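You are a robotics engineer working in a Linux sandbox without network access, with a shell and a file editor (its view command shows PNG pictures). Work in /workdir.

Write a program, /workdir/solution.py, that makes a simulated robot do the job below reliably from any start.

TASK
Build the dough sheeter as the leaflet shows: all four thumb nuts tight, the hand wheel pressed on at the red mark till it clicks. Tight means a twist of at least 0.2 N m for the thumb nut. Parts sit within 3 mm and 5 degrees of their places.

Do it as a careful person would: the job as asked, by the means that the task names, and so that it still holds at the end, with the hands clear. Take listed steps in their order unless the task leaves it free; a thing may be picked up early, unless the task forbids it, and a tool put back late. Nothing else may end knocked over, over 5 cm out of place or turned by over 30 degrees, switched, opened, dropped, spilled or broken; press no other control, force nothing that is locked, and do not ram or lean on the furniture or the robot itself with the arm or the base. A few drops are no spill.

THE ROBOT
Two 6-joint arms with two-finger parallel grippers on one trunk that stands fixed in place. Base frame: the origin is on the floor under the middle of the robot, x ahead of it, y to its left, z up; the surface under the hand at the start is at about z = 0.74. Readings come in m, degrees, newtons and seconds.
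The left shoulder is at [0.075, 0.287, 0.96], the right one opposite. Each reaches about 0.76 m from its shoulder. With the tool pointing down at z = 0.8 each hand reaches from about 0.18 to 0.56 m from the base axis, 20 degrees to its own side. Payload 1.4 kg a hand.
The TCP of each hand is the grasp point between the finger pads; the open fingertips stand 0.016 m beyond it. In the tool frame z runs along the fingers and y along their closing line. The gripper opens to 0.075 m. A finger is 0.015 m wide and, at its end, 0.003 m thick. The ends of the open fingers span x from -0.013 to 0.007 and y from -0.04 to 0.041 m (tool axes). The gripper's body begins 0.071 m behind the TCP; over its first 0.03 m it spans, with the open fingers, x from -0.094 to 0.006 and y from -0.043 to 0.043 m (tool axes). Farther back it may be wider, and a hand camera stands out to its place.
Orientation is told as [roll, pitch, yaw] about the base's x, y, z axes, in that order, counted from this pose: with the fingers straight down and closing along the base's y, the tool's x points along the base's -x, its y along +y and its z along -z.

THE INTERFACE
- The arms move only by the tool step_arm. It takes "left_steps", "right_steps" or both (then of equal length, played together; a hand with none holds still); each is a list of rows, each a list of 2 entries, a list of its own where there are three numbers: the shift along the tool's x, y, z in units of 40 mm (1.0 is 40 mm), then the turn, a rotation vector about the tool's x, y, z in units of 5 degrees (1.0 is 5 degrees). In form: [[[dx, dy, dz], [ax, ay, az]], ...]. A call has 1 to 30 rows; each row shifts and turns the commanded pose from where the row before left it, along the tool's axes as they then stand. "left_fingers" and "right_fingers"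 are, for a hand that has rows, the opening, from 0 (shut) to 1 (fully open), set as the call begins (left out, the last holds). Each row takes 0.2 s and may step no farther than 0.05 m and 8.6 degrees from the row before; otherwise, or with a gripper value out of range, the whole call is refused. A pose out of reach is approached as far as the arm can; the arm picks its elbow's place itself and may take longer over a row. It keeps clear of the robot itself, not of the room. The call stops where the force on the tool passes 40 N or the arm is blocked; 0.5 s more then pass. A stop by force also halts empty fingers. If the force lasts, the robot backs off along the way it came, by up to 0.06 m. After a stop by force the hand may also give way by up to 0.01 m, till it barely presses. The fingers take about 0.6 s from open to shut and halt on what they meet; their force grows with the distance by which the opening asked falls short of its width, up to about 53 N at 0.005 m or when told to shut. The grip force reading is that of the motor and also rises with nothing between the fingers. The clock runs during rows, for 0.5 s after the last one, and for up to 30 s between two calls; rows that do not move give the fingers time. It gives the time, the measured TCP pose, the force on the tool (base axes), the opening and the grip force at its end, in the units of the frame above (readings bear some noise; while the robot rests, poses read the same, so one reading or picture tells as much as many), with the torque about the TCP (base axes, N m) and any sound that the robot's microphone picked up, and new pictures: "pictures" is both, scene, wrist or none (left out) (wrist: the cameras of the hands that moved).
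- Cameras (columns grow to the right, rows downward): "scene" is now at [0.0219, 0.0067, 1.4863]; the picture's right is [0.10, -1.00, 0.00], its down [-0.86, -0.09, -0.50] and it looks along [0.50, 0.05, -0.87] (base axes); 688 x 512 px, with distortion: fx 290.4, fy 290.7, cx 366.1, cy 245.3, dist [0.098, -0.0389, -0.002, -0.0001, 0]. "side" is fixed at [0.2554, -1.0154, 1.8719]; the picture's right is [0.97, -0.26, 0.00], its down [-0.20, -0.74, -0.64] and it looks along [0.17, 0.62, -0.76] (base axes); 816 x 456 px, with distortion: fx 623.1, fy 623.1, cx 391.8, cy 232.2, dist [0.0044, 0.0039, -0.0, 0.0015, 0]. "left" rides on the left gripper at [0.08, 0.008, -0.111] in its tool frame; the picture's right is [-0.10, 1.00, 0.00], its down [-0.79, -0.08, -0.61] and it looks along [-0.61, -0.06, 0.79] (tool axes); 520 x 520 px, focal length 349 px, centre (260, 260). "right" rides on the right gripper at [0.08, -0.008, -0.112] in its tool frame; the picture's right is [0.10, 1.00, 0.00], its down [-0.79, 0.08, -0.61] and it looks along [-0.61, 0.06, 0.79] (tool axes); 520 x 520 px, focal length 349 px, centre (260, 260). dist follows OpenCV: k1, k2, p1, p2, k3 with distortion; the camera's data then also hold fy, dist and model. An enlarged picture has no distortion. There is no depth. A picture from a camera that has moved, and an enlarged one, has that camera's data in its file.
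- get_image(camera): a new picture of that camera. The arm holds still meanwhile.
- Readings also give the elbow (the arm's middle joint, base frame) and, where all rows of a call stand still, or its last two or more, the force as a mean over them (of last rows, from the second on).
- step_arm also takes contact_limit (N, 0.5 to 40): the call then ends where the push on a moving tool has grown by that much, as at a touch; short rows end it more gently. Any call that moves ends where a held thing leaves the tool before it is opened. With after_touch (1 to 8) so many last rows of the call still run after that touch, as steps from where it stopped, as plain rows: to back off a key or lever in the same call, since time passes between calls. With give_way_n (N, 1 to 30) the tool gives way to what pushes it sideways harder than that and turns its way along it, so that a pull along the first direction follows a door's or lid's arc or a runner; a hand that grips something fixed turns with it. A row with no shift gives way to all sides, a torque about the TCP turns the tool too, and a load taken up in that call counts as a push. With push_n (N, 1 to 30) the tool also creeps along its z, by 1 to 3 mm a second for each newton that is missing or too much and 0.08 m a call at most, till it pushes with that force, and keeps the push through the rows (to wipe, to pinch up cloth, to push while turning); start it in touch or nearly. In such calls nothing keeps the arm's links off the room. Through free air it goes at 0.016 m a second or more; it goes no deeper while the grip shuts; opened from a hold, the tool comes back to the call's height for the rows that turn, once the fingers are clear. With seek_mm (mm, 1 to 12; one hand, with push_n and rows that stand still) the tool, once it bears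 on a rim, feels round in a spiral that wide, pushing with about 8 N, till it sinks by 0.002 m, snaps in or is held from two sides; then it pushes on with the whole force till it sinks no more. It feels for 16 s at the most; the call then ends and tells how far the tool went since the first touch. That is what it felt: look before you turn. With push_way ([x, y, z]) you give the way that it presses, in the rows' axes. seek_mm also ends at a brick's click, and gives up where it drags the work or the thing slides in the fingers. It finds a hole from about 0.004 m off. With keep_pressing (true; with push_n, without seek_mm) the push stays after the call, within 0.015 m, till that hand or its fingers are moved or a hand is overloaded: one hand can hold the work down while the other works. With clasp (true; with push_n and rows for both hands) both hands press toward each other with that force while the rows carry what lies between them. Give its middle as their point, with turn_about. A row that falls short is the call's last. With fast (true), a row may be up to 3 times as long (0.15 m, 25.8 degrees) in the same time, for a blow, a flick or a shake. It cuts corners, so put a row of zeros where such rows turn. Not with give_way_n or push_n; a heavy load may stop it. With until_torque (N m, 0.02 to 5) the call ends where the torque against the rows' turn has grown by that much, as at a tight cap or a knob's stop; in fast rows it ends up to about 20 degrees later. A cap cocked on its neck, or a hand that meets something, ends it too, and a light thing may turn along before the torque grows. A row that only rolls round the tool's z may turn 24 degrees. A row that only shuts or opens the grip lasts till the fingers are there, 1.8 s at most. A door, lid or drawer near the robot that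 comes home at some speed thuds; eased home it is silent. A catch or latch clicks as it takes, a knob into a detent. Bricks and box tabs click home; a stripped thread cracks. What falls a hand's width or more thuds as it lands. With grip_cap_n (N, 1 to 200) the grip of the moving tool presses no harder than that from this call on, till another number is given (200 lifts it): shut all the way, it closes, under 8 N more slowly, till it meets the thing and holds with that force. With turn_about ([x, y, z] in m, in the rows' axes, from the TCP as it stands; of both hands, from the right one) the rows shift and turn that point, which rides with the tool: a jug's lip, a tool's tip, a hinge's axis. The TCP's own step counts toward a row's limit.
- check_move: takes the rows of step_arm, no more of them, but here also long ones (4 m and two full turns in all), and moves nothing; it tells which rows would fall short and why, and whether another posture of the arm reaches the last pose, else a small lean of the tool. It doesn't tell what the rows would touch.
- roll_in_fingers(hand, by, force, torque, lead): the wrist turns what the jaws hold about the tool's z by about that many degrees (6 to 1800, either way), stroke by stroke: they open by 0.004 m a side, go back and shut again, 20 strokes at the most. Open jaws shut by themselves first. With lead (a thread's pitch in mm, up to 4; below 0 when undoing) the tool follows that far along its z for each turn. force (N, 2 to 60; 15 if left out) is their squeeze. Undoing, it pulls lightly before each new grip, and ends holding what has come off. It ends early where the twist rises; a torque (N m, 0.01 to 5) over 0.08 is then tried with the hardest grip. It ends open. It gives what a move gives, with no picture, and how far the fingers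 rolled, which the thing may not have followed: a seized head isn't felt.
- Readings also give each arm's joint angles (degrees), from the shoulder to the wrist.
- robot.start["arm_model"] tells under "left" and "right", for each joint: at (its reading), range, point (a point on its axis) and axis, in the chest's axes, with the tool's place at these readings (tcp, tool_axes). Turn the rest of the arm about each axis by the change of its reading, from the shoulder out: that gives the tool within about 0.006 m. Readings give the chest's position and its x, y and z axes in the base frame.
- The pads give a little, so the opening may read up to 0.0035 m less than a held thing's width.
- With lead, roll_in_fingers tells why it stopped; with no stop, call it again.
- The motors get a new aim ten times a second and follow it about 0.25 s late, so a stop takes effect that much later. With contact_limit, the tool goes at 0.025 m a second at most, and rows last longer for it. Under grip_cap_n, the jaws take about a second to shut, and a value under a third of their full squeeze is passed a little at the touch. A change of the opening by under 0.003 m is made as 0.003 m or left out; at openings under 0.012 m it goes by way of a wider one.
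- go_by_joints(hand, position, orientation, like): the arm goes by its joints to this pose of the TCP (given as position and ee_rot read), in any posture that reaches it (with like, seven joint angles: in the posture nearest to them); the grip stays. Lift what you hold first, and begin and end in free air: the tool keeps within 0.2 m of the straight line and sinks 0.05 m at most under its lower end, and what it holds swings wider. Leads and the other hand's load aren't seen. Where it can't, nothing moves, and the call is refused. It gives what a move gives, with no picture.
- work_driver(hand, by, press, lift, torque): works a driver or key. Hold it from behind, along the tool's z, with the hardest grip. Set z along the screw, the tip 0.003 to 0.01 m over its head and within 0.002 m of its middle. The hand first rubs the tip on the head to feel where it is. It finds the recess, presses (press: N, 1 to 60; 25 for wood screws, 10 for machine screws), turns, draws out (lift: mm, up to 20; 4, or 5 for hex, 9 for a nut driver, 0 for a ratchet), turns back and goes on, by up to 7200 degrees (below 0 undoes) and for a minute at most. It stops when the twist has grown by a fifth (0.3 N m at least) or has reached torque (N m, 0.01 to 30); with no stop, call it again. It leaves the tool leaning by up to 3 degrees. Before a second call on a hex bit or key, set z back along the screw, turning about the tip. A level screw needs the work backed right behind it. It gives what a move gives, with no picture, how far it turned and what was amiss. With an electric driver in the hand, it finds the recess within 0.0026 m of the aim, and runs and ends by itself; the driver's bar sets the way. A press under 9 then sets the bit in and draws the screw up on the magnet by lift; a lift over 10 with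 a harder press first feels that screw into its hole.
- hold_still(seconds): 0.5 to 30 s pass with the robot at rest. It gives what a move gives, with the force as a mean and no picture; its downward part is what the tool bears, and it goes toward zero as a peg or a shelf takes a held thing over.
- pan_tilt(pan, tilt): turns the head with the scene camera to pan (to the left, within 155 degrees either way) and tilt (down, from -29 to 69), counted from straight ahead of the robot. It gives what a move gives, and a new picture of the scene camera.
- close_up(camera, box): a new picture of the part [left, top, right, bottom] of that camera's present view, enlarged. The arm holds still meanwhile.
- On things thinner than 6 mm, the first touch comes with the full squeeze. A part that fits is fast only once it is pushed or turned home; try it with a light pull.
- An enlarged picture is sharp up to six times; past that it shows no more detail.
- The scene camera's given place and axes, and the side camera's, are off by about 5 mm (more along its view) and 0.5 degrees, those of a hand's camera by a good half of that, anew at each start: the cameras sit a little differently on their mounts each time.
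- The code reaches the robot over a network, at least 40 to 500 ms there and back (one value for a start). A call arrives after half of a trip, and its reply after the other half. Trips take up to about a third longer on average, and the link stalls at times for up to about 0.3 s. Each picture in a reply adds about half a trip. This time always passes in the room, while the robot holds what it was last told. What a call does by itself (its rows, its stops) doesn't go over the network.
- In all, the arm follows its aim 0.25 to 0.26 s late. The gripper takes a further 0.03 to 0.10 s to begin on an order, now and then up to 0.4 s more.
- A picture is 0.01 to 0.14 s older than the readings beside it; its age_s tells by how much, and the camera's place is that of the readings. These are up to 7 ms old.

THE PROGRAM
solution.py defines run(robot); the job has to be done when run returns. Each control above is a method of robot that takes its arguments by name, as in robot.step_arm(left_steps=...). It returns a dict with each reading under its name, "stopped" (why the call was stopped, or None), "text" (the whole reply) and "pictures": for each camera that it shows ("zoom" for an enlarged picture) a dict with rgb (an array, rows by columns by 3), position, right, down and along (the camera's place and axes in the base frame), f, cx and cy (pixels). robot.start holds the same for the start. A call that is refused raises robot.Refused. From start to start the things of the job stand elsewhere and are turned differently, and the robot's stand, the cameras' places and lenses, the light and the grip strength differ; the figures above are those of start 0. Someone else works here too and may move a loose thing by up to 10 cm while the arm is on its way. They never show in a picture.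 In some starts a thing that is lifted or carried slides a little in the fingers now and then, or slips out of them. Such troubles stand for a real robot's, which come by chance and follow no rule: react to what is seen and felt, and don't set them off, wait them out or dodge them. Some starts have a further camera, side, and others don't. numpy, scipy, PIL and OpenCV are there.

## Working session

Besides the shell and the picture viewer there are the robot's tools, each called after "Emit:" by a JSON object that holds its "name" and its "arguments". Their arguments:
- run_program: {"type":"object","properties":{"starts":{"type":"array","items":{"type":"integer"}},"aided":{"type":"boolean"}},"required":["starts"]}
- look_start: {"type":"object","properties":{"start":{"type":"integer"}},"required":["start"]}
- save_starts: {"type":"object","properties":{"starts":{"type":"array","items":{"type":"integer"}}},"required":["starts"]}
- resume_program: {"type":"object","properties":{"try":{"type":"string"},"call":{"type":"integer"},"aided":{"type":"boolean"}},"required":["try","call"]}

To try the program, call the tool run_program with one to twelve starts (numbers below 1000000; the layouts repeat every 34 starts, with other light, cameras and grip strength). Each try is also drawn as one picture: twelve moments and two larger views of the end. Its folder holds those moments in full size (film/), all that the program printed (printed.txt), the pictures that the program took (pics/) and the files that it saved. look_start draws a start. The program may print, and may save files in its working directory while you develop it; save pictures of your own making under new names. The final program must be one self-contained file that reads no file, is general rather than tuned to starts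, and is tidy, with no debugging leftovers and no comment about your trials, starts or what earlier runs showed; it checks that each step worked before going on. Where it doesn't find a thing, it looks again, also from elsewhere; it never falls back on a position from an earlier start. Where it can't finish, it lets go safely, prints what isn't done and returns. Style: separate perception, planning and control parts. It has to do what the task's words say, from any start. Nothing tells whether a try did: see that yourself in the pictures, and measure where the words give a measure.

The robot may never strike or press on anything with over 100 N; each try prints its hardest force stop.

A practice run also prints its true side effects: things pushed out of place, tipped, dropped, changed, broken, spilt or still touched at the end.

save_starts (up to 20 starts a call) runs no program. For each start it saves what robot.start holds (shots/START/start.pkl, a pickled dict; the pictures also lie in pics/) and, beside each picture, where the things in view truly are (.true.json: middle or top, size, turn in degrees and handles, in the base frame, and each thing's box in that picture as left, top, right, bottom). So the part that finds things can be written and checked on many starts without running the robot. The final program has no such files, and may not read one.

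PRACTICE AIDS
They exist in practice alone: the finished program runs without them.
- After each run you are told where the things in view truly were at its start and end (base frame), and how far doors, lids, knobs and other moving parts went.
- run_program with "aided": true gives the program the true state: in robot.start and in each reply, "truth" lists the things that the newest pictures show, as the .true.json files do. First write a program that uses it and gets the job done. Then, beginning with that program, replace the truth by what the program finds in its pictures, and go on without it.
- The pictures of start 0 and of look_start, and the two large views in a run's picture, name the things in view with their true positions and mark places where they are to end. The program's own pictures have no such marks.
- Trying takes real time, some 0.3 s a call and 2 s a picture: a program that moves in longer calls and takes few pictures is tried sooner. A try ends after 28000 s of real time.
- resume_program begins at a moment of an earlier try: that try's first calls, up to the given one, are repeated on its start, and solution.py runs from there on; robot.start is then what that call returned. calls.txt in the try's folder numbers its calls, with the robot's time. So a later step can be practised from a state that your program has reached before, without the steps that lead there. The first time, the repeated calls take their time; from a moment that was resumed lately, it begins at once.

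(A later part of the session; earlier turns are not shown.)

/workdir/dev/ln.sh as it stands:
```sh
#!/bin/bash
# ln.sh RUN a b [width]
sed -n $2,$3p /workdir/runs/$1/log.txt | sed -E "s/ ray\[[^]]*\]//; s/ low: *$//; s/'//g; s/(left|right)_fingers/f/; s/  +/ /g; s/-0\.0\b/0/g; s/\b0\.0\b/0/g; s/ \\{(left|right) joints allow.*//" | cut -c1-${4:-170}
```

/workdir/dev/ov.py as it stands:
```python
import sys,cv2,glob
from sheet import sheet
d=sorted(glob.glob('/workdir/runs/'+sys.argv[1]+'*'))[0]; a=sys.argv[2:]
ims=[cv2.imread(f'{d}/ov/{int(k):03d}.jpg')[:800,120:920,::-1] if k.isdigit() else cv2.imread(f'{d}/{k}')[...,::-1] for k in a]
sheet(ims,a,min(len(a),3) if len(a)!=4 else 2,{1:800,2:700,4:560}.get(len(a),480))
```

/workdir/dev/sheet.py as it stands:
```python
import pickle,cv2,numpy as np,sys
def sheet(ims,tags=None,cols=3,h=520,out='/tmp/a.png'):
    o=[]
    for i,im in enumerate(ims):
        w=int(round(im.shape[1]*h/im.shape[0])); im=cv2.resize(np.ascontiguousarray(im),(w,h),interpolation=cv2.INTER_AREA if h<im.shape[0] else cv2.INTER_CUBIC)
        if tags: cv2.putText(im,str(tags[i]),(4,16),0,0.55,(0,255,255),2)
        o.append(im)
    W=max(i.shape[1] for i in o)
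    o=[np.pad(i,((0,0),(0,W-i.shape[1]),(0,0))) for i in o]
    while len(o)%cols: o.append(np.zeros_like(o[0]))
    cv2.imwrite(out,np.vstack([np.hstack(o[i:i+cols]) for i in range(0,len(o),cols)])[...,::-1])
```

View /workdir/runs/029_start2/film.png

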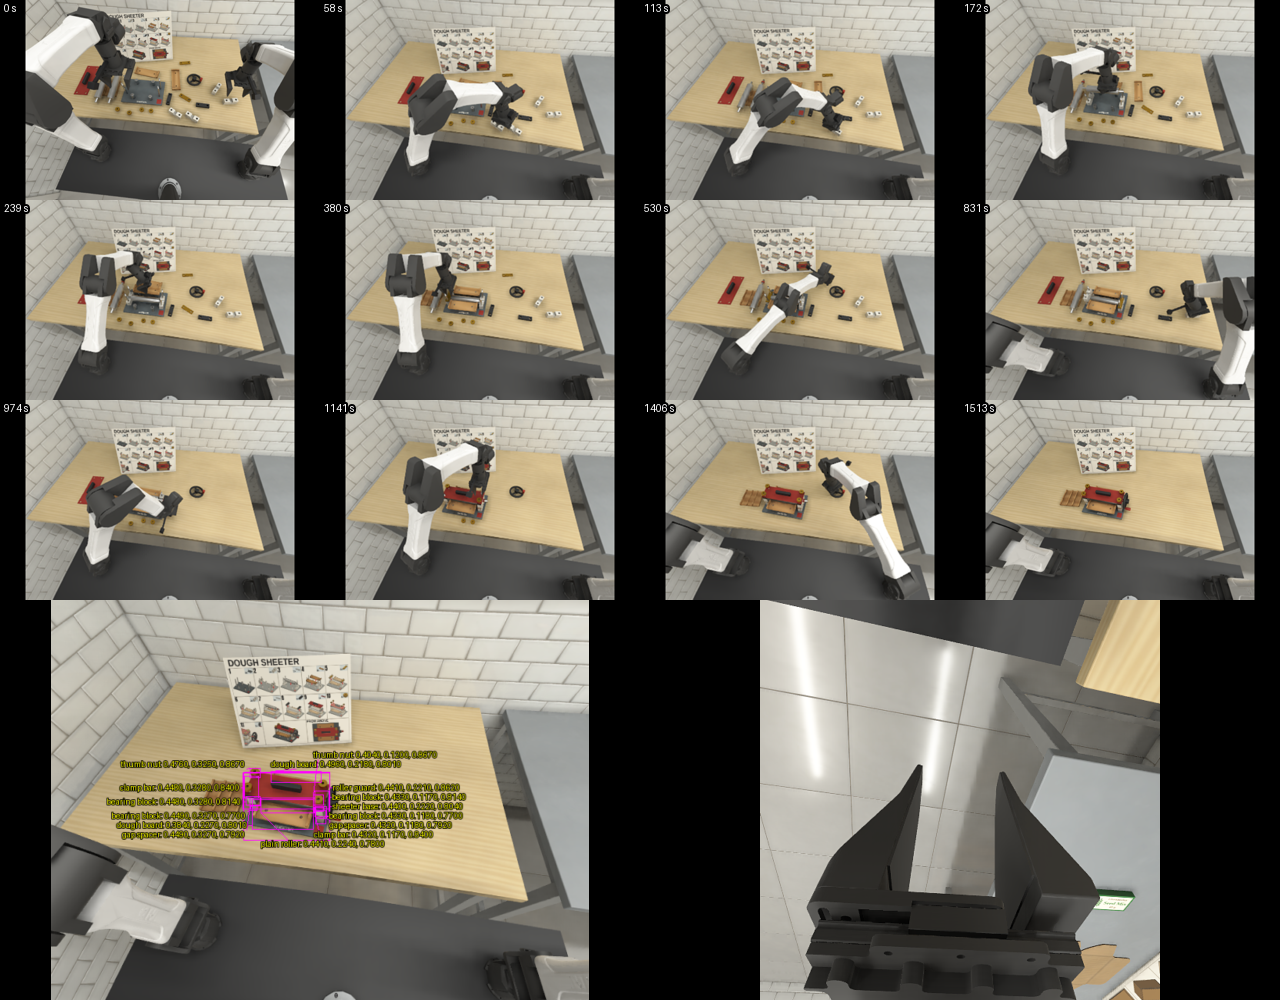

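```bash
cd /workdir; dev/ln.sh 029_start2 424 490 130 | grep -E "^ #|look|MOVED gap" | sed -E 's/ T \[[^]]*\]//; s/ \{.*//'; dev/ln.sh 029_start5 478 498 130| grep -E "^ #|look|MOVED gap" | sed -E 's/ T \[[^]]*\]//; s/ \{.*//'; cd dev; python3 ov.py 029_start2 81 85 89
```

```text
 #281 527s(10) l n16 [705.3 -12.5 842.1] [52.5 2.7 -119.1] F [4 -2 0] w0.0 g41 f=0
 look84 l ok1 tool[-0.6 1.1 -2.3][0.2 0.3 0] focus0.94[0.7 -0.8 0][0 0 0.9] EST-TRUE[3.4 -1.8 -0.2] B0.00
 #283 530s(2) l n7 [705.2 -16.4 787.6] [52.9 2.6 -118.1] F [-3 2 1] w0.0 g40
 look85 l ok1 tool[-0.1 0.2 -0.3][0.1 0 0] focus0.95[0.2 -0.3 0][0 0 -0.6] EST-TRUE[3.5 -2.1 -0.2] B0.00
 #285 533s(2) l n4 [704.9 -14.6 773.2] [52.5 2.6 -118.5] F [-2 1 1] w0.0 g40
 #286 534s(1) l n1 [705.6 -14.7 772.4] [52.8 2.6 -118.5] F [3 -2 -1] w0.0 g40
 #287 536s(2) l n8 [714.2 -19.9 768.2] [56.1 2.9 -118.4] F [-4 3 6] w0.0 g40 push_n=8
 #288 543s(10) l n26 [642.8 9.4 763.1] [63.4 3.6 -118.0] F [2 -1 1] w0.0 g40 push_n=8 stopped in row 26 (left
 #289 545s(3) l n7 [640.1 12.2 802.1] [61.7 3.7 -118.2] F [2 0 -1] w0.0 g40
 #290 546s(1) l n1 [642.5 10.4 812.1] [63.0 3.5 -118.1] F [0 0 -1] w0.0 g41
 look86 l ok0 tool[0 0 0][0 0 0] focus0.00[0 0 0][0 0 0] EST-TRUE[-75.5 49.3 -0.2] B0.00 low: spa0.00
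 #292 555s(5) l n30 [183.4 587.8 957.3] [4.9 -12.1 45.2] F [1 0 1] w0.0 g40
 #293 557s(1) l n8 [68.7 498.9 999.2] [-0.1 -0.7 87.2] F [0 -1 -0] w0.0 g40
 #302 579s(10) l n28 [608.5 60.0 935.8] [0.2 -42.1 -39.1] F [-3 1 0] w75.0 g0 f=75.0
 look87 l ok1 tool[-0.6 0.1 -1.7][0.2 0.2 -0.1] EST-TRUE[-75.5 49.3 -0.2] last-1.00 B0.00
 #304 592s(7) l n16 [704.9 -8.7 841.2] [52.6 2.6 -118.8] F [-3 2 1] w0.0 g44 f=0
 look88 l ok1 tool[-0.4 0.8 -1.6][0.1 0.2 0] focus0.91[0.6 -1.0 0][0 0 0.4] EST-TRUE[2.5 -2.4 -0.2] B0.00
 #306 595s(2) l n7 [704.1 -9.7 789.0] [52.6 2.6 -118.8] F [-1 -0 0] w0.0 g44
 look89 l ok1 tool[0 0.1 0][0.1 0 0] focus0.97[-0.2 -0.3 0][0 0 -0.3] EST-TRUE[2.3 -2.7 -0.2] B0.00
 #308 598s(1) l n5 [704.1 -10.0 772.1] [52.6 2.5 -118.8] F [2 -1 -1] w0.0 g44
 #309 600s(3) l n8 [713.1 -15.2 768.4] [56.0 2.9 -118.6] F [0 -0 5] w0.0 g44 push_n=8
 MOVED gap spacer [731 -36 744] -> [670 -16 744] yaw -169.0 -147.0 tilt 0
 #310 606s(12) l n26 [632.2 15.9 759.5] [61.8 4.1 -118.8] F [6 -4 6] w0.0 g44 push_n=8
 MOVED gap spacer [670 -16 744] -> [659 -7 744] yaw -147.0 -145.0 tilt 0
 MOVED gap spacer [450 325 792] -> [448 327 792] yaw -90.0 -94.0 tilt 0
 #311 609s(5) l n7 [622.0 27.7 770.1] [54.3 3.3 -119.0] F [1 -0 1] w0.0 g44
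 #312 611s(2) l n6 [629.4 21.2 798.4] [59.3 3.4 -118.5] F [0 -1 -2] w0.0 g44
 #313 613s(1) l n4 [631.8 15.7 811.6] [62.0 4.2 -118.7] F [1 -1 -0] w0.0 g43
 look90 l ok1 tool[-0.7 14.5 -10.9][0.9 1.4 1.7] focus0.56[0.2 -0.8 0][0 0 -1.4] EST-TRUE[-1.6 22.5 -0.2] B0.00
 #315 619s(4) l n16 [641.7 10.2 825.4] [1.6 -44.8 -52.3] F [0 -0 0] w38.1 g0 f=38.0
 look91 l ok1 tool[-2.6 -1.2 1.0][-0.5 0.4 -0.9] focus0.95[5.3 -17.7 0][0 0 -4.4] EST-TRUE[3.7 4.8 -0.2] B0.00 low: lea0.24
 #330 584s(4) r n15 [749.1 -144.3 838.4] [-52.0 0.7 104.2] F [-2 -0 0] w0.0 g45 f=0 
 look97 r ok1 tool[-0.6 -0.1 -1.0][0 0.2 0] focus0.96[1.1 0.2 0][0 0 0.2] EST-TRUE[0 1.4 0] B0.00
 #332 587s(2) r n7 [750.4 -142.1 780.9] [-51.6 1.0 104.3] F [-3 -2 1] w0.0 g46 
 look98 r ok1 tool[-0.1 0 -0.4][0 0.1 0] focus0.87[0 0 0][0 0 0] EST-TRUE[0 1.4 0] B0.00
 #334 589s(1) r n4 [750.6 -143.1 767.4] [-51.5 1.4 104.7] F [-1 -0 2] w0.0 g46 
 #335 590s(1) r n1 [750.8 -142.9 766.3] [-51.6 1.1 104.7] F [-3 -1 0] w0.0 g44 
 #336 592s(2) r n8 [760.2 -140.0 761.4] [-55.1 1.2 104.2] F [-5 -1 6] w0.0 g45 push_n=8 
 MOVED gap spacer [758 -133 744] -> [682 -150 744] yaw 9.0 24.0 tilt 0
 #337 599s(7) r n26 [676.3 -154.1 756.0] [-63.1 1.9 104.3] F [5 0 7] w0.0 g45 push_n=8 
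 MOVED gap spacer [682 -150 744] -> [663 -154 744] yaw 24.0 22.0 tilt 0
 #338 601s(2) r n7 [661.8 -157.8 764.4] [-53.4 1.4 104.3] F [1 -0 1] w0.0 g45 
 #339 603s(2) r n7 [672.5 -155.3 795.5] [-61.3 1.5 104.5] F [2 -0 0] w0.0 g45 
 #340 604s(1) r n1 [676.0 -154.0 807.1] [-63.2 1.6 104.6] F [2 1 -1] w0.0 g45 
 look99 r ok0 tool[0 0 0][0 0 0] focus0.90[-6.2 0.9 0][0 0 59.0] EST-TRUE[1.6 1.1 0] B0.00
```

View /tmp/a.png

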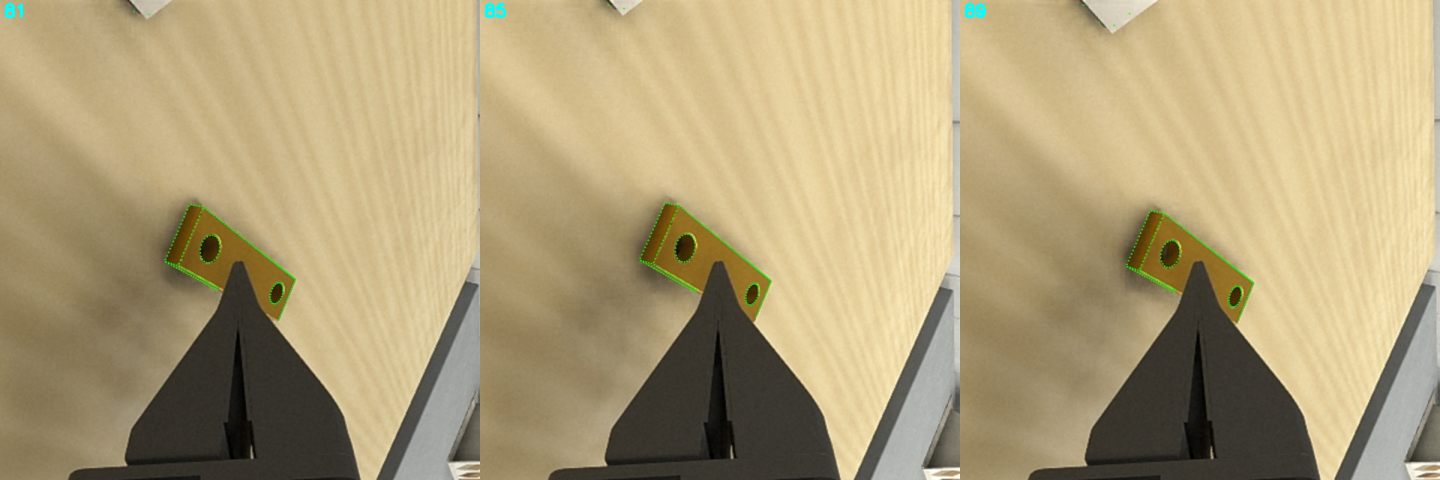

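```bash
cd /workdir; dev/ln.sh 029_start5 222 296 150 | grep -E "^ #|look|^[A-Z]" | sed -E 's/ T \[[^]]*\]//; s/ \{.*//' | awk '/LOWER_ONTO/{p=1} p||/^[A-Z]/'; grep -A12 -E "^#(147|150|151|152) " runs/029_start5/texts.txt | grep "left_joint"; cd dev; python3 ov.py 029_start5 48 49 ov/h048.jpg
```

```text
PUT_DOWN left 
SURVEY far dough board
WORLD missing
TAKE left board[380 -102 740] cost3.6 drop1 final1 grasp[2 -0 19][-0.31 0.00 -0.95]
LOWER_ONTO left far dough board cost3.6 drop1 final1 grasp[2 -0 19][-0.31 0.00 -0.95]
 #184 348s(7) l n23 [567.8 192.0 831.8] [3.3 -18.1 -93.2] F [3 -0 -1] w56.7 g59 
 look55 l ok1 tool[-0.3 -0.9 -0.1][-0.1 0 -0.2] grip0.83[-0.1 -0.4 0.4][-1.1 -0.1 0.3] EST-TRUE[3.0 1.2 0.4] tilt9 B0.79 low: pla0.16
 #187 351s(3) l n4 [570.6 191.2 816.1] [2.6 -17.8 -93.5] F [-4 0 -1] w56.7 g59 
 #188 352s(1) l n1 [570.6 192.4 816.5] [2.4 -17.9 -93.4] F [-2 1 -0] w56.7 g58 
 #189 354s(2) l n1 [570.7 192.4 816.8] [2.5 -17.9 -93.4] F [-1 -1 -1] w56.7 g59 
 look56 l ok1 tool[-0.6 -0.5 0][0 0 -0.1] grip0.78[-0.2 -0.1 0.5][0.1 -0.1 0] EST-TRUE[3.1 1.0 -0.3] tilt8 B0.71 low: pla0.12
 #192 356s(2) l n4 [568.7 192.0 811.1] [2.4 -17.7 -93.0] F [-2 0 4] w56.7 g59 contact_limit=15 
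 look57 l ok1 tool[0.1 0 0.3][0 -0.1 0] grip0.88[0.2 0.5 -1.0][0.3 0 0] EST-TRUE[2.8 0.2 0.3] tilt8 B0.76 low: pla0.21
 #194 358s(1) l n1 [569.3 191.8 811.6] [2.3 -17.7 -93.0] F [-1 0 -1] w56.7 g60 
 #195 359s(1) l n1 [569.2 192.3 812.1] [2.3 -17.7 -93.0] F [0 0 0] w56.7 g59 
PECK_AROUND left 
 #196 361s(3) l n6 [568.1 192.3 810.0] [2.5 -17.7 -93.0] F [-1 1 9] w56.7 g59 
 #197 363s(2) l n6 [571.3 190.7 805.6] [2.7 -17.8 -93.1] F [-0 1 -1] w56.7 g59 
 #198 365s(3) l n6 [569.1 193.5 810.3] [2.5 -17.8 -93.0] F [-1 -0 8] w56.7 g59 
 #199 367s(2) l n6 [568.1 191.7 810.3] [2.7 -17.8 -93.1] F [0 -1 7] w56.7 g59 
 #200 369s(4) l n6 [572.2 192.5 805.8] [2.5 -17.8 -93.0] F [-1 -0 0] w56.7 g59 
 #201 371s(3) l n6 [567.5 193.1 810.5] [2.6 -17.8 -93.0] F [-0 -1 8] w56.7 g59 
 #202 373s(3) l n6 [571.7 190.6 806.8] [2.6 -17.8 -93.1] F [-1 1 -0] w56.7 g59 
 #203 374s(2) l n2 [572.6 190.7 814.9] [2.3 -17.8 -93.0] F [5 -1 -1] w56.7 g60 
 look58 l ok1 tool[-1.1 0.6 -1.1][0.1 0.2 0] grip0.76[0.1 -0.2 0.3][-1.1 0 0.2] EST-TRUE[3.4 0.5 1.0] tilt8 B0.74 low: pla0.16
 #206 377s(1) l n1 [571.0 192.0 816.1] [2.1 -17.5 -92.9] F [-0 0 -0] w56.7 g58 
 #207 378s(1) l n1 [570.7 192.2 819.0] [1.2 -17.5 -93.0] F [3 1 -0] w56.7 g59 
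 #208 379s(1) l n1 [570.8 191.5 815.7] [2.0 -17.7 -93.3] F [-3 1 -0] w56.7 g59 
 look59 l ok1 tool[-0.3 0.2 -0.2][0 0 0] grip0.73[0.4 -0.1 0][0.1 -0.1 0] EST-TRUE[2.6 2.0 -1.3] tilt8 B0.75 low: pla0.19 nut0.46
 #211 381s(1) l n1 [571.8 191.3 817.4] [2.0 -17.6 -93.3] F [-0 -0 -1] w56.7 g59 
 look60 l ok1 tool[-0.5 0.1 -0.3][0 0.1 0] grip0.80[-0.4 0 0.2][0.1 0.1 0] EST-TRUE[3.2 1.4 0] tilt8 B0.74 low: pla0.14
 #214 384s(3) l n4 [572.8 191.4 809.3] [1.9 -17.7 -92.9] F [-2 0 -1] w56.7 g59 contact_limit=15 
 look61 l ok1 tool[-0.2 -0.4 0.4][0 0 0] grip0.86[0 0.3 -0.7][0.3 0.2 0] EST-TRUE[3.4 1.3 0] tilt8 B0.80
 #216 386s(2) l n1 [572.8 190.3 808.4] [1.9 -17.6 -93.0] F [-0 1 0] w64.8 g0 f=65.2 
 #217 388s(2) l n5 [572.5 191.8 841.9] [1.3 -17.6 -92.7] F [5 -1 -0] w64.8 g0 
left_joint angles: [6.8, 63.9, 0.0, 40.4, 72.6, 59.0, -85.5]
left_joint angles: [6.3, 71.5, 0.0, 30.8, 78.4, 58.5, -85.7]
left_joint angles: [6.3, 70.1, 0.0, 31.6, 75.5, 58.6, -85.3]
left_joint angles: [6.3, 71.8, 0.0, 28.7, 79.1, 58.5, -85.3]
```

View /tmp/a.png

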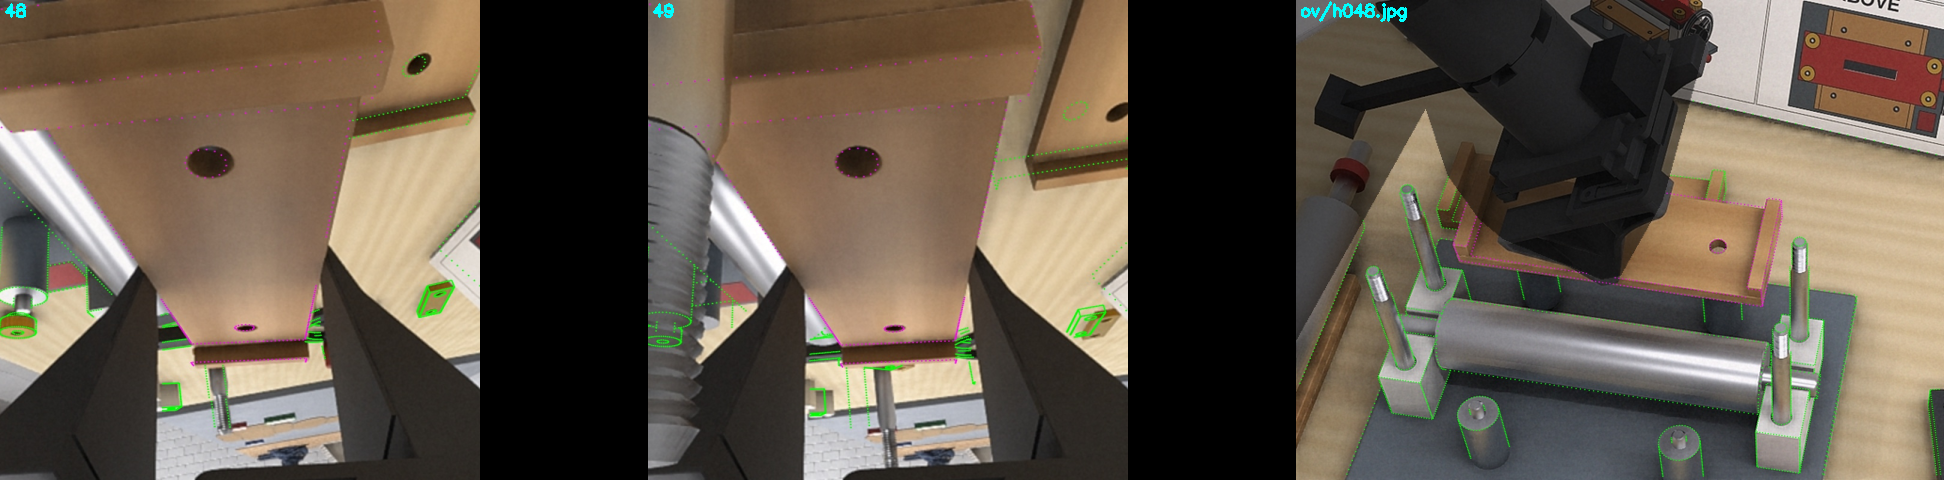

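```bash
cd /workdir; dev/ln.sh 029_start2 983 1006 150 | sed -E 's/ T \[[^]]*\]//; s/ \{.*//'; grep -h -B0 -A0 "look.*grip" runs/029_start{1,12,2}/log.txt | wc -l; for s in 1 12 2; do awk '/^TAKE .* nut/{p=1} p&&/look.*grip/{print; p=0}' runs/029_start$s/log.txt | sed -E 's/ tool\[[^]]*\]\[[^]]*\]//; s/ EST.*//'; done;  for s in 1 12 2; do awk '/^LOWER_ONTO .* thumb/{p=1} /^COMPLETE/{p=0} p&&/contact_limit=15/{getline; getline; print}' runs/029_start$s/log.txt | sed -E 's/ tool\[[^]]*\]\[[^]]*\]//; s/ ray.*//'; done
```

```text
 glide [0 0 50.0][0 0 0] left [-1.4 0.4 1.2][0.1 0.1 -0.1]
 look200 l ok1 tool[0.5 -0.6 -0.1][0 0 -0.1] EST-TRUE[60.9 -7.1 0] last0.81 B0.66 low: dri0.12 nut0.24
CHECKPOINT 16 call 630
COMPLETE thumb nut 4
TAKE left nut[318 148 740] cost0.5 drop0 final1 grasp[-3 0 21][0.42 0.00 -0.91]
 #631 1180s(3) l n9 [309.0 144.3 835.8] [-2.0 -27.4 1.6] F [0 0 1] w40.3 g0 f=40.2
 look201 l ok1 tool[2.0 -0.6 1.2][-0.2 -0.3 0.2] focus0.94[2.5 -1.6 0][0 0 0] EST-TRUE[-83.5 26.7 -120.0] B0.83 low: blo0.37
 #633 1183s(3) l n7 [315.0 145.0 780.1] [-1.5 -27.4 1.6] F [0 -0 0] w40.3 g0
 glide [4.5 -0.7 -55.7][0.4 0.3 0.1] left [-1.2 -2.4 -0.1][0 0.2 -0.1]
 look202 l ok1 tool[0.8 -1.1 0.3][-0.2 -0.2 -0.1] focus0.95[1.7 0 0.1][0 0 0] EST-TRUE[-81.7 26.7 -119.9] B0.80 low: pla0.29
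 #635 1186s(3) l n5 [314.5 142.7 762.6] [-1.3 -26.8 1.3] F [-1 0 1] w40.3 g0
 glide [-0.3 -1.3 -16.3][0.2 0.3 -0.1] left [0.2 0.6 1.1][0 -0.3 0.1]
 #636 1187s(1) l n1 [314.7 142.7 762.7] [-1.3 -26.8 1.4] F [0 -0 0] w40.3 g0
 glide [0.2 0.6 1.1][0 -0.3 0.1] left [0 0.6 1.0][0 -0.3 0]
 #637 1189s(1) l n1 [314.1 143.6 764.0] [-1.3 -27.2 1.4] F [1 -0 -0] w40.3 g0
 glide [0 0.6 1.0][0 -0.3 0] left [0.7 -0.3 -0.2][-0.1 0.1 0]
 #638 1190s(1) l n1 [314.1 143.7 763.8] [-1.4 -27.2 1.4] F [0 0 -1] w25.3 g57 f=0
 #639 1192s(5) l n7 [313.7 145.1 813.9] [-1.2 -27.1 1.3] F [1 -0 -2] w25.3 g57
 glide [0 0 50.0][0 0 0] left [1.0 -0.9 0.1][-0.2 -0.2 0]
 look203 l ok1 tool[0.5 0 -0.2][0 0.3 0.1] grip0.73[3.1 0 -5.0][0.1 1.2 -0.1] EST-TRUE[-87.1 28.1 -66.9] B0.81 low: blo0.17
LOWER_ONTO left thumb nut 4 cost0.5 drop0 final1 grasp[-3 0 21][0.42 0.00 -0.91]
 #641 1198s(6) l n14 [417.4 327.3 899.3] [1.4 -28.1 -2.7] F [-1 1 -1] w25.3 g57
 look204 l ok1 tool[0.1 -0.2 0.3][-0.2 0 0.3] grip0.79[0.1 0 -0.2][-0.1 0 0] EST-TRUE[-59.2 -1.2 18.6] B0.89
 #643 1200s(3) l n1 [422.7 329.4 893.2] [1.6 -28.2 -3.2] F [-0 -0 0] w25.3 g57
799
  look166 l ok1 grip0.87[1.3 -0.0 0.4][-0.0 0.9 0.0]
  look174 l ok1 grip0.90[0.1 -0.1 0.2][0.1 0.8 0.0]
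  look185 l ok1 grip0.79[-0.0 -0.1 -0.6][0.0 -1.3 -0.0]
  look193 l ok1 grip0.87[0.7 -0.1 0.1][0.0 0.2 0.0]
  look149 l ok1 grip0.81[0.0 -0.1 0.1][-0.2 0.9 0.0]
  look156 l ok1 grip0.80[-0.5 -0.1 -0.1][-0.2 0.1 0.1]
  look166 r ok1 grip0.82[0.3 -0.1 -1.0][0.2 0.1 -0.1]
  look173 l ok1 grip0.88[1.8 -0.2 0.7][0.2 0.5 0.0]
  look176 l ok1 grip0.84[0.5 -0.1 -0.4][-0.4 0.2 -0.0]
  look185 l ok1 grip0.89[0.1 -0.1 -0.1][-0.1 0.9 0.0]
  look194 l ok1 grip0.70[0.2 -0.2 -1.1][0.1 -0.9 -0.0]
  look203 l ok1 grip0.73[3.1 0.0 -5.0][0.1 1.2 -0.1]
  look223 l ok1 grip0.60[2.7 0.2 -4.6][-0.3 1.8 0.2]
  look169 l ok1 grip0.82[0.0 0.0 -0.0][-0.0 -0.0 0.0] EST-TRUE[163.0 -65.7 126.5]
  look179 l ok1 grip0.84[0.2 0.1 -0.1][0.0 0.3 -0.0] EST-TRUE[12.7 -2.9 1.0]
  look189 l ok1 grip0.85[0.1 0.1 -0.0][0.0 0.0 -0.0] EST-TRUE[13.7 -2.6 -0.4]
  look197 l ok1 grip0.82[0.2 -0.0 -0.2][0.0 0.1 -0.0] EST-TRUE[11.9 207.7 1.0]
  look152 l ok1 grip0.78[0.1 0.1 0.1][0.0 0.1 -0.0] EST-TRUE[-2.1 4.1 -0.5]
  look160 l ok1 grip0.80[0.1 0.0 -0.2][-0.0 -0.1 0.0] EST-TRUE[-1.1 3.7 0.9]
  look169 r ok1 grip0.86[0.1 -0.0 -0.0][0.0 0.1 -0.0] EST-TRUE[54.1 11.8 1.5]
  look177 l ok1 grip0.76[0.2 -0.1 -0.2][-0.0 0.1 -0.0] EST-TRUE[-57.0 -4.4 0.3]
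  look180 l ok1 grip0.84[0.0 0.0 -0.0][-0.0 -0.0 0.0] EST-TRUE[0.9 -0.8 -1.7]
  look190 l ok1 grip0.83[0.1 0.0 -0.1][-0.0 0.0 0.0] EST-TRUE[4.7 -2.9 -0.7]
  look199 l ok1 grip0.85[0.2 0.0 -0.2][0.0 -0.0 -0.0] EST-TRUE[59.8 -6.9 1.3]
  look208 l ok1 grip0.89[-0.0 -0.0 -0.0][0.0 -0.1 -0.0] EST-TRUE[-55.4 0.1 10.6]
  look212 l ok1 grip0.85[0.0 0.0 -0.0][0.0 0.0 -0.0] EST-TRUE[-54.1 1.2 10.5]
  look215 l ok1 grip0.86[-0.0 -0.0 0.0][0.0 -0.0 -0.0] EST-TRUE[-54.5 0.3 10.8]
  #701 1290s(2) l n1 [319.8 144.1 763.5] [-2.0 -29.3 2.0] F [-1 0 0] T [0.02 0.00 -0.02] w40.2 g0 f=40.6  {'hardest press of base, trunk or arm so far': '31 N', 'stops so far': 2}
  look227 l ok1 grip0.67[-0.0 0.0 0.0][0.0 -0.0 -0.0] EST-TRUE[-46.8 1.3 6.1]
```

```bash
cd /workdir/dev; python3 -c "
import cv2,numpy as np
from sheet import sheet
ims=[cv2.imread('/workdir/runs/029_start2/ov/%03d.jpg'%k)[360:560,420:620,::-1] for k in (194,199,203,208,223,227)]
sheet([cv2.resize(i,None,fx=2.4,fy=2.4,interpolation=cv2.INTER_CUBIC) for i in ims],['194','199','203','208','223','227'],3,480)"
```

```text
(no output)
```

View /tmp/a.png

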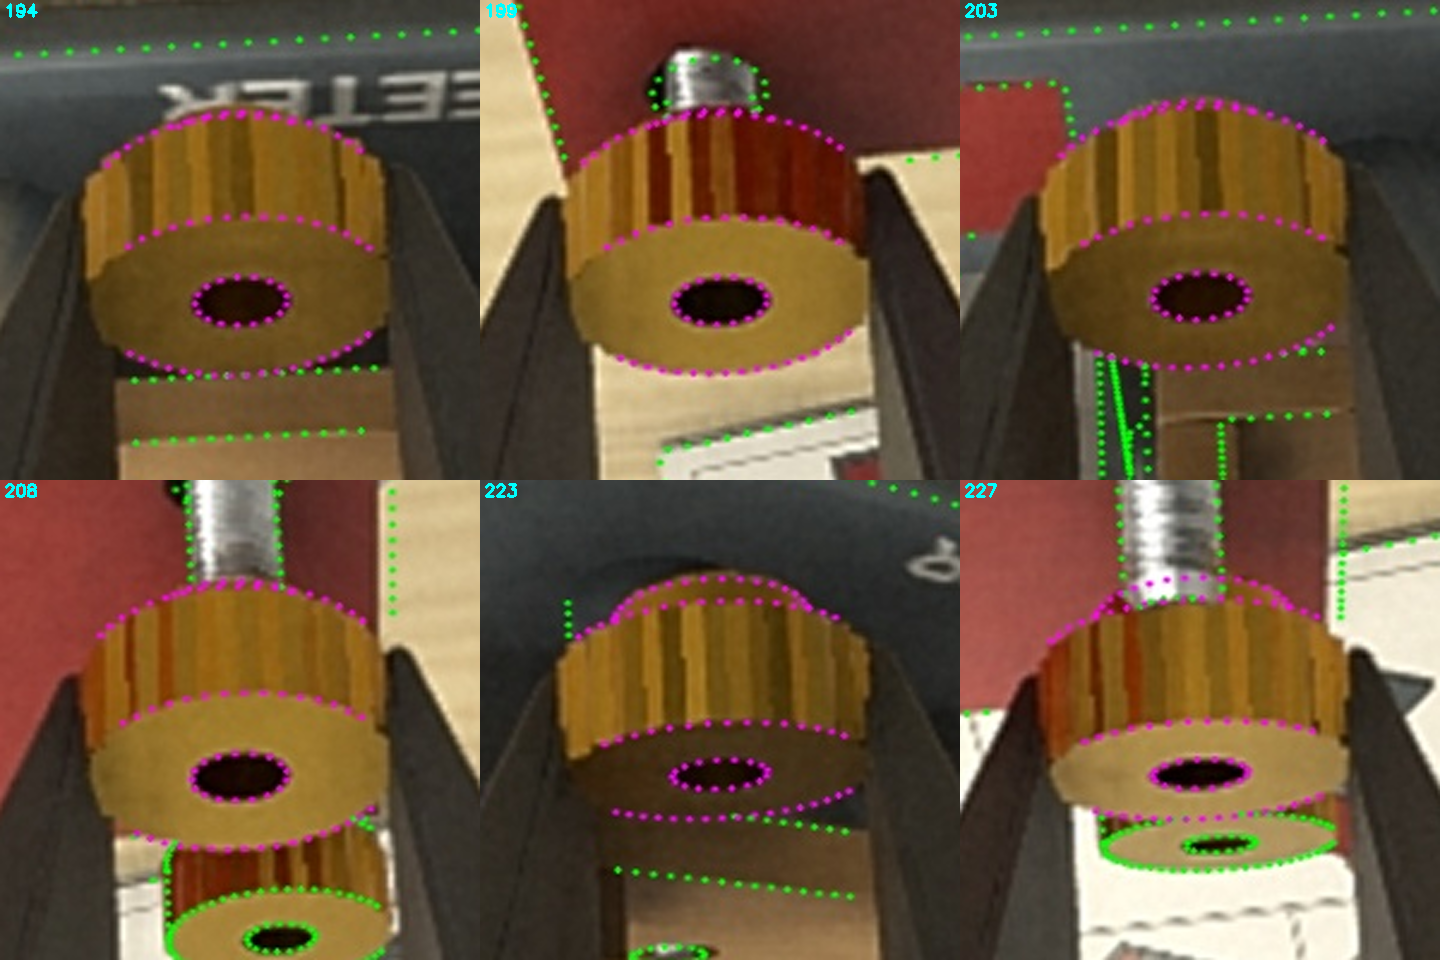

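```bash
cd /workdir; grep -A22 -E "^#(435|437) " runs/029_start5/texts.txt | grep -vE "^right|chest|head|^--" | cut -c1-200; grep -A8 -E "^#(434) " runs/029_start5/texts.txt | grep joint; cd dev; python3 ov.py 029_start5 124 125
```

```text
#435 time_s: 774.0
left_position: [0.5078, 0.0865, 0.911]
left_ee_rot: [1.0, -16.1, -3.3]
left_wrist_force: [-3.5, 1.9, 28.7]
left_torque: [-0.23, -0.12, -0.01]
left_gripper_width: 0.0231
left_grasp_force: 58.9
left_joint angles: [26.0, 50.7, 0.0, 46.7, 68.0, 97.1, 21.9]
left_elbow: [0.262, 0.2019, 1.1269]
left joints allow a turn about the tool's z of: [140.0, -90.0]
#437 time_s: 777.5
left_position: [0.4997, 0.0896, 0.9235]
left_ee_rot: [2.8, -11.9, -3.9]
left_wrist_force: [2.8, -1.5, -0.4]
left_torque: [0.02, 0.04, 0.01]
left_gripper_width: 0.0231
left_grasp_force: 59.0
left_joint angles: [26.1, 57.4, 0.0, 31.2, 81.4, 97.1, 21.9]
left_elbow: [0.2781, 0.193, 1.1021]
left joints allow a turn about the tool's z of: [140.0, -90.0]
#438 time_s: 779.3
left_position: [0.5087, 0.0861, 0.9469]
left_joint angles: [25.1, 62.1, 0.0, 28.4, 84.5, 94.8, 21.6]
```

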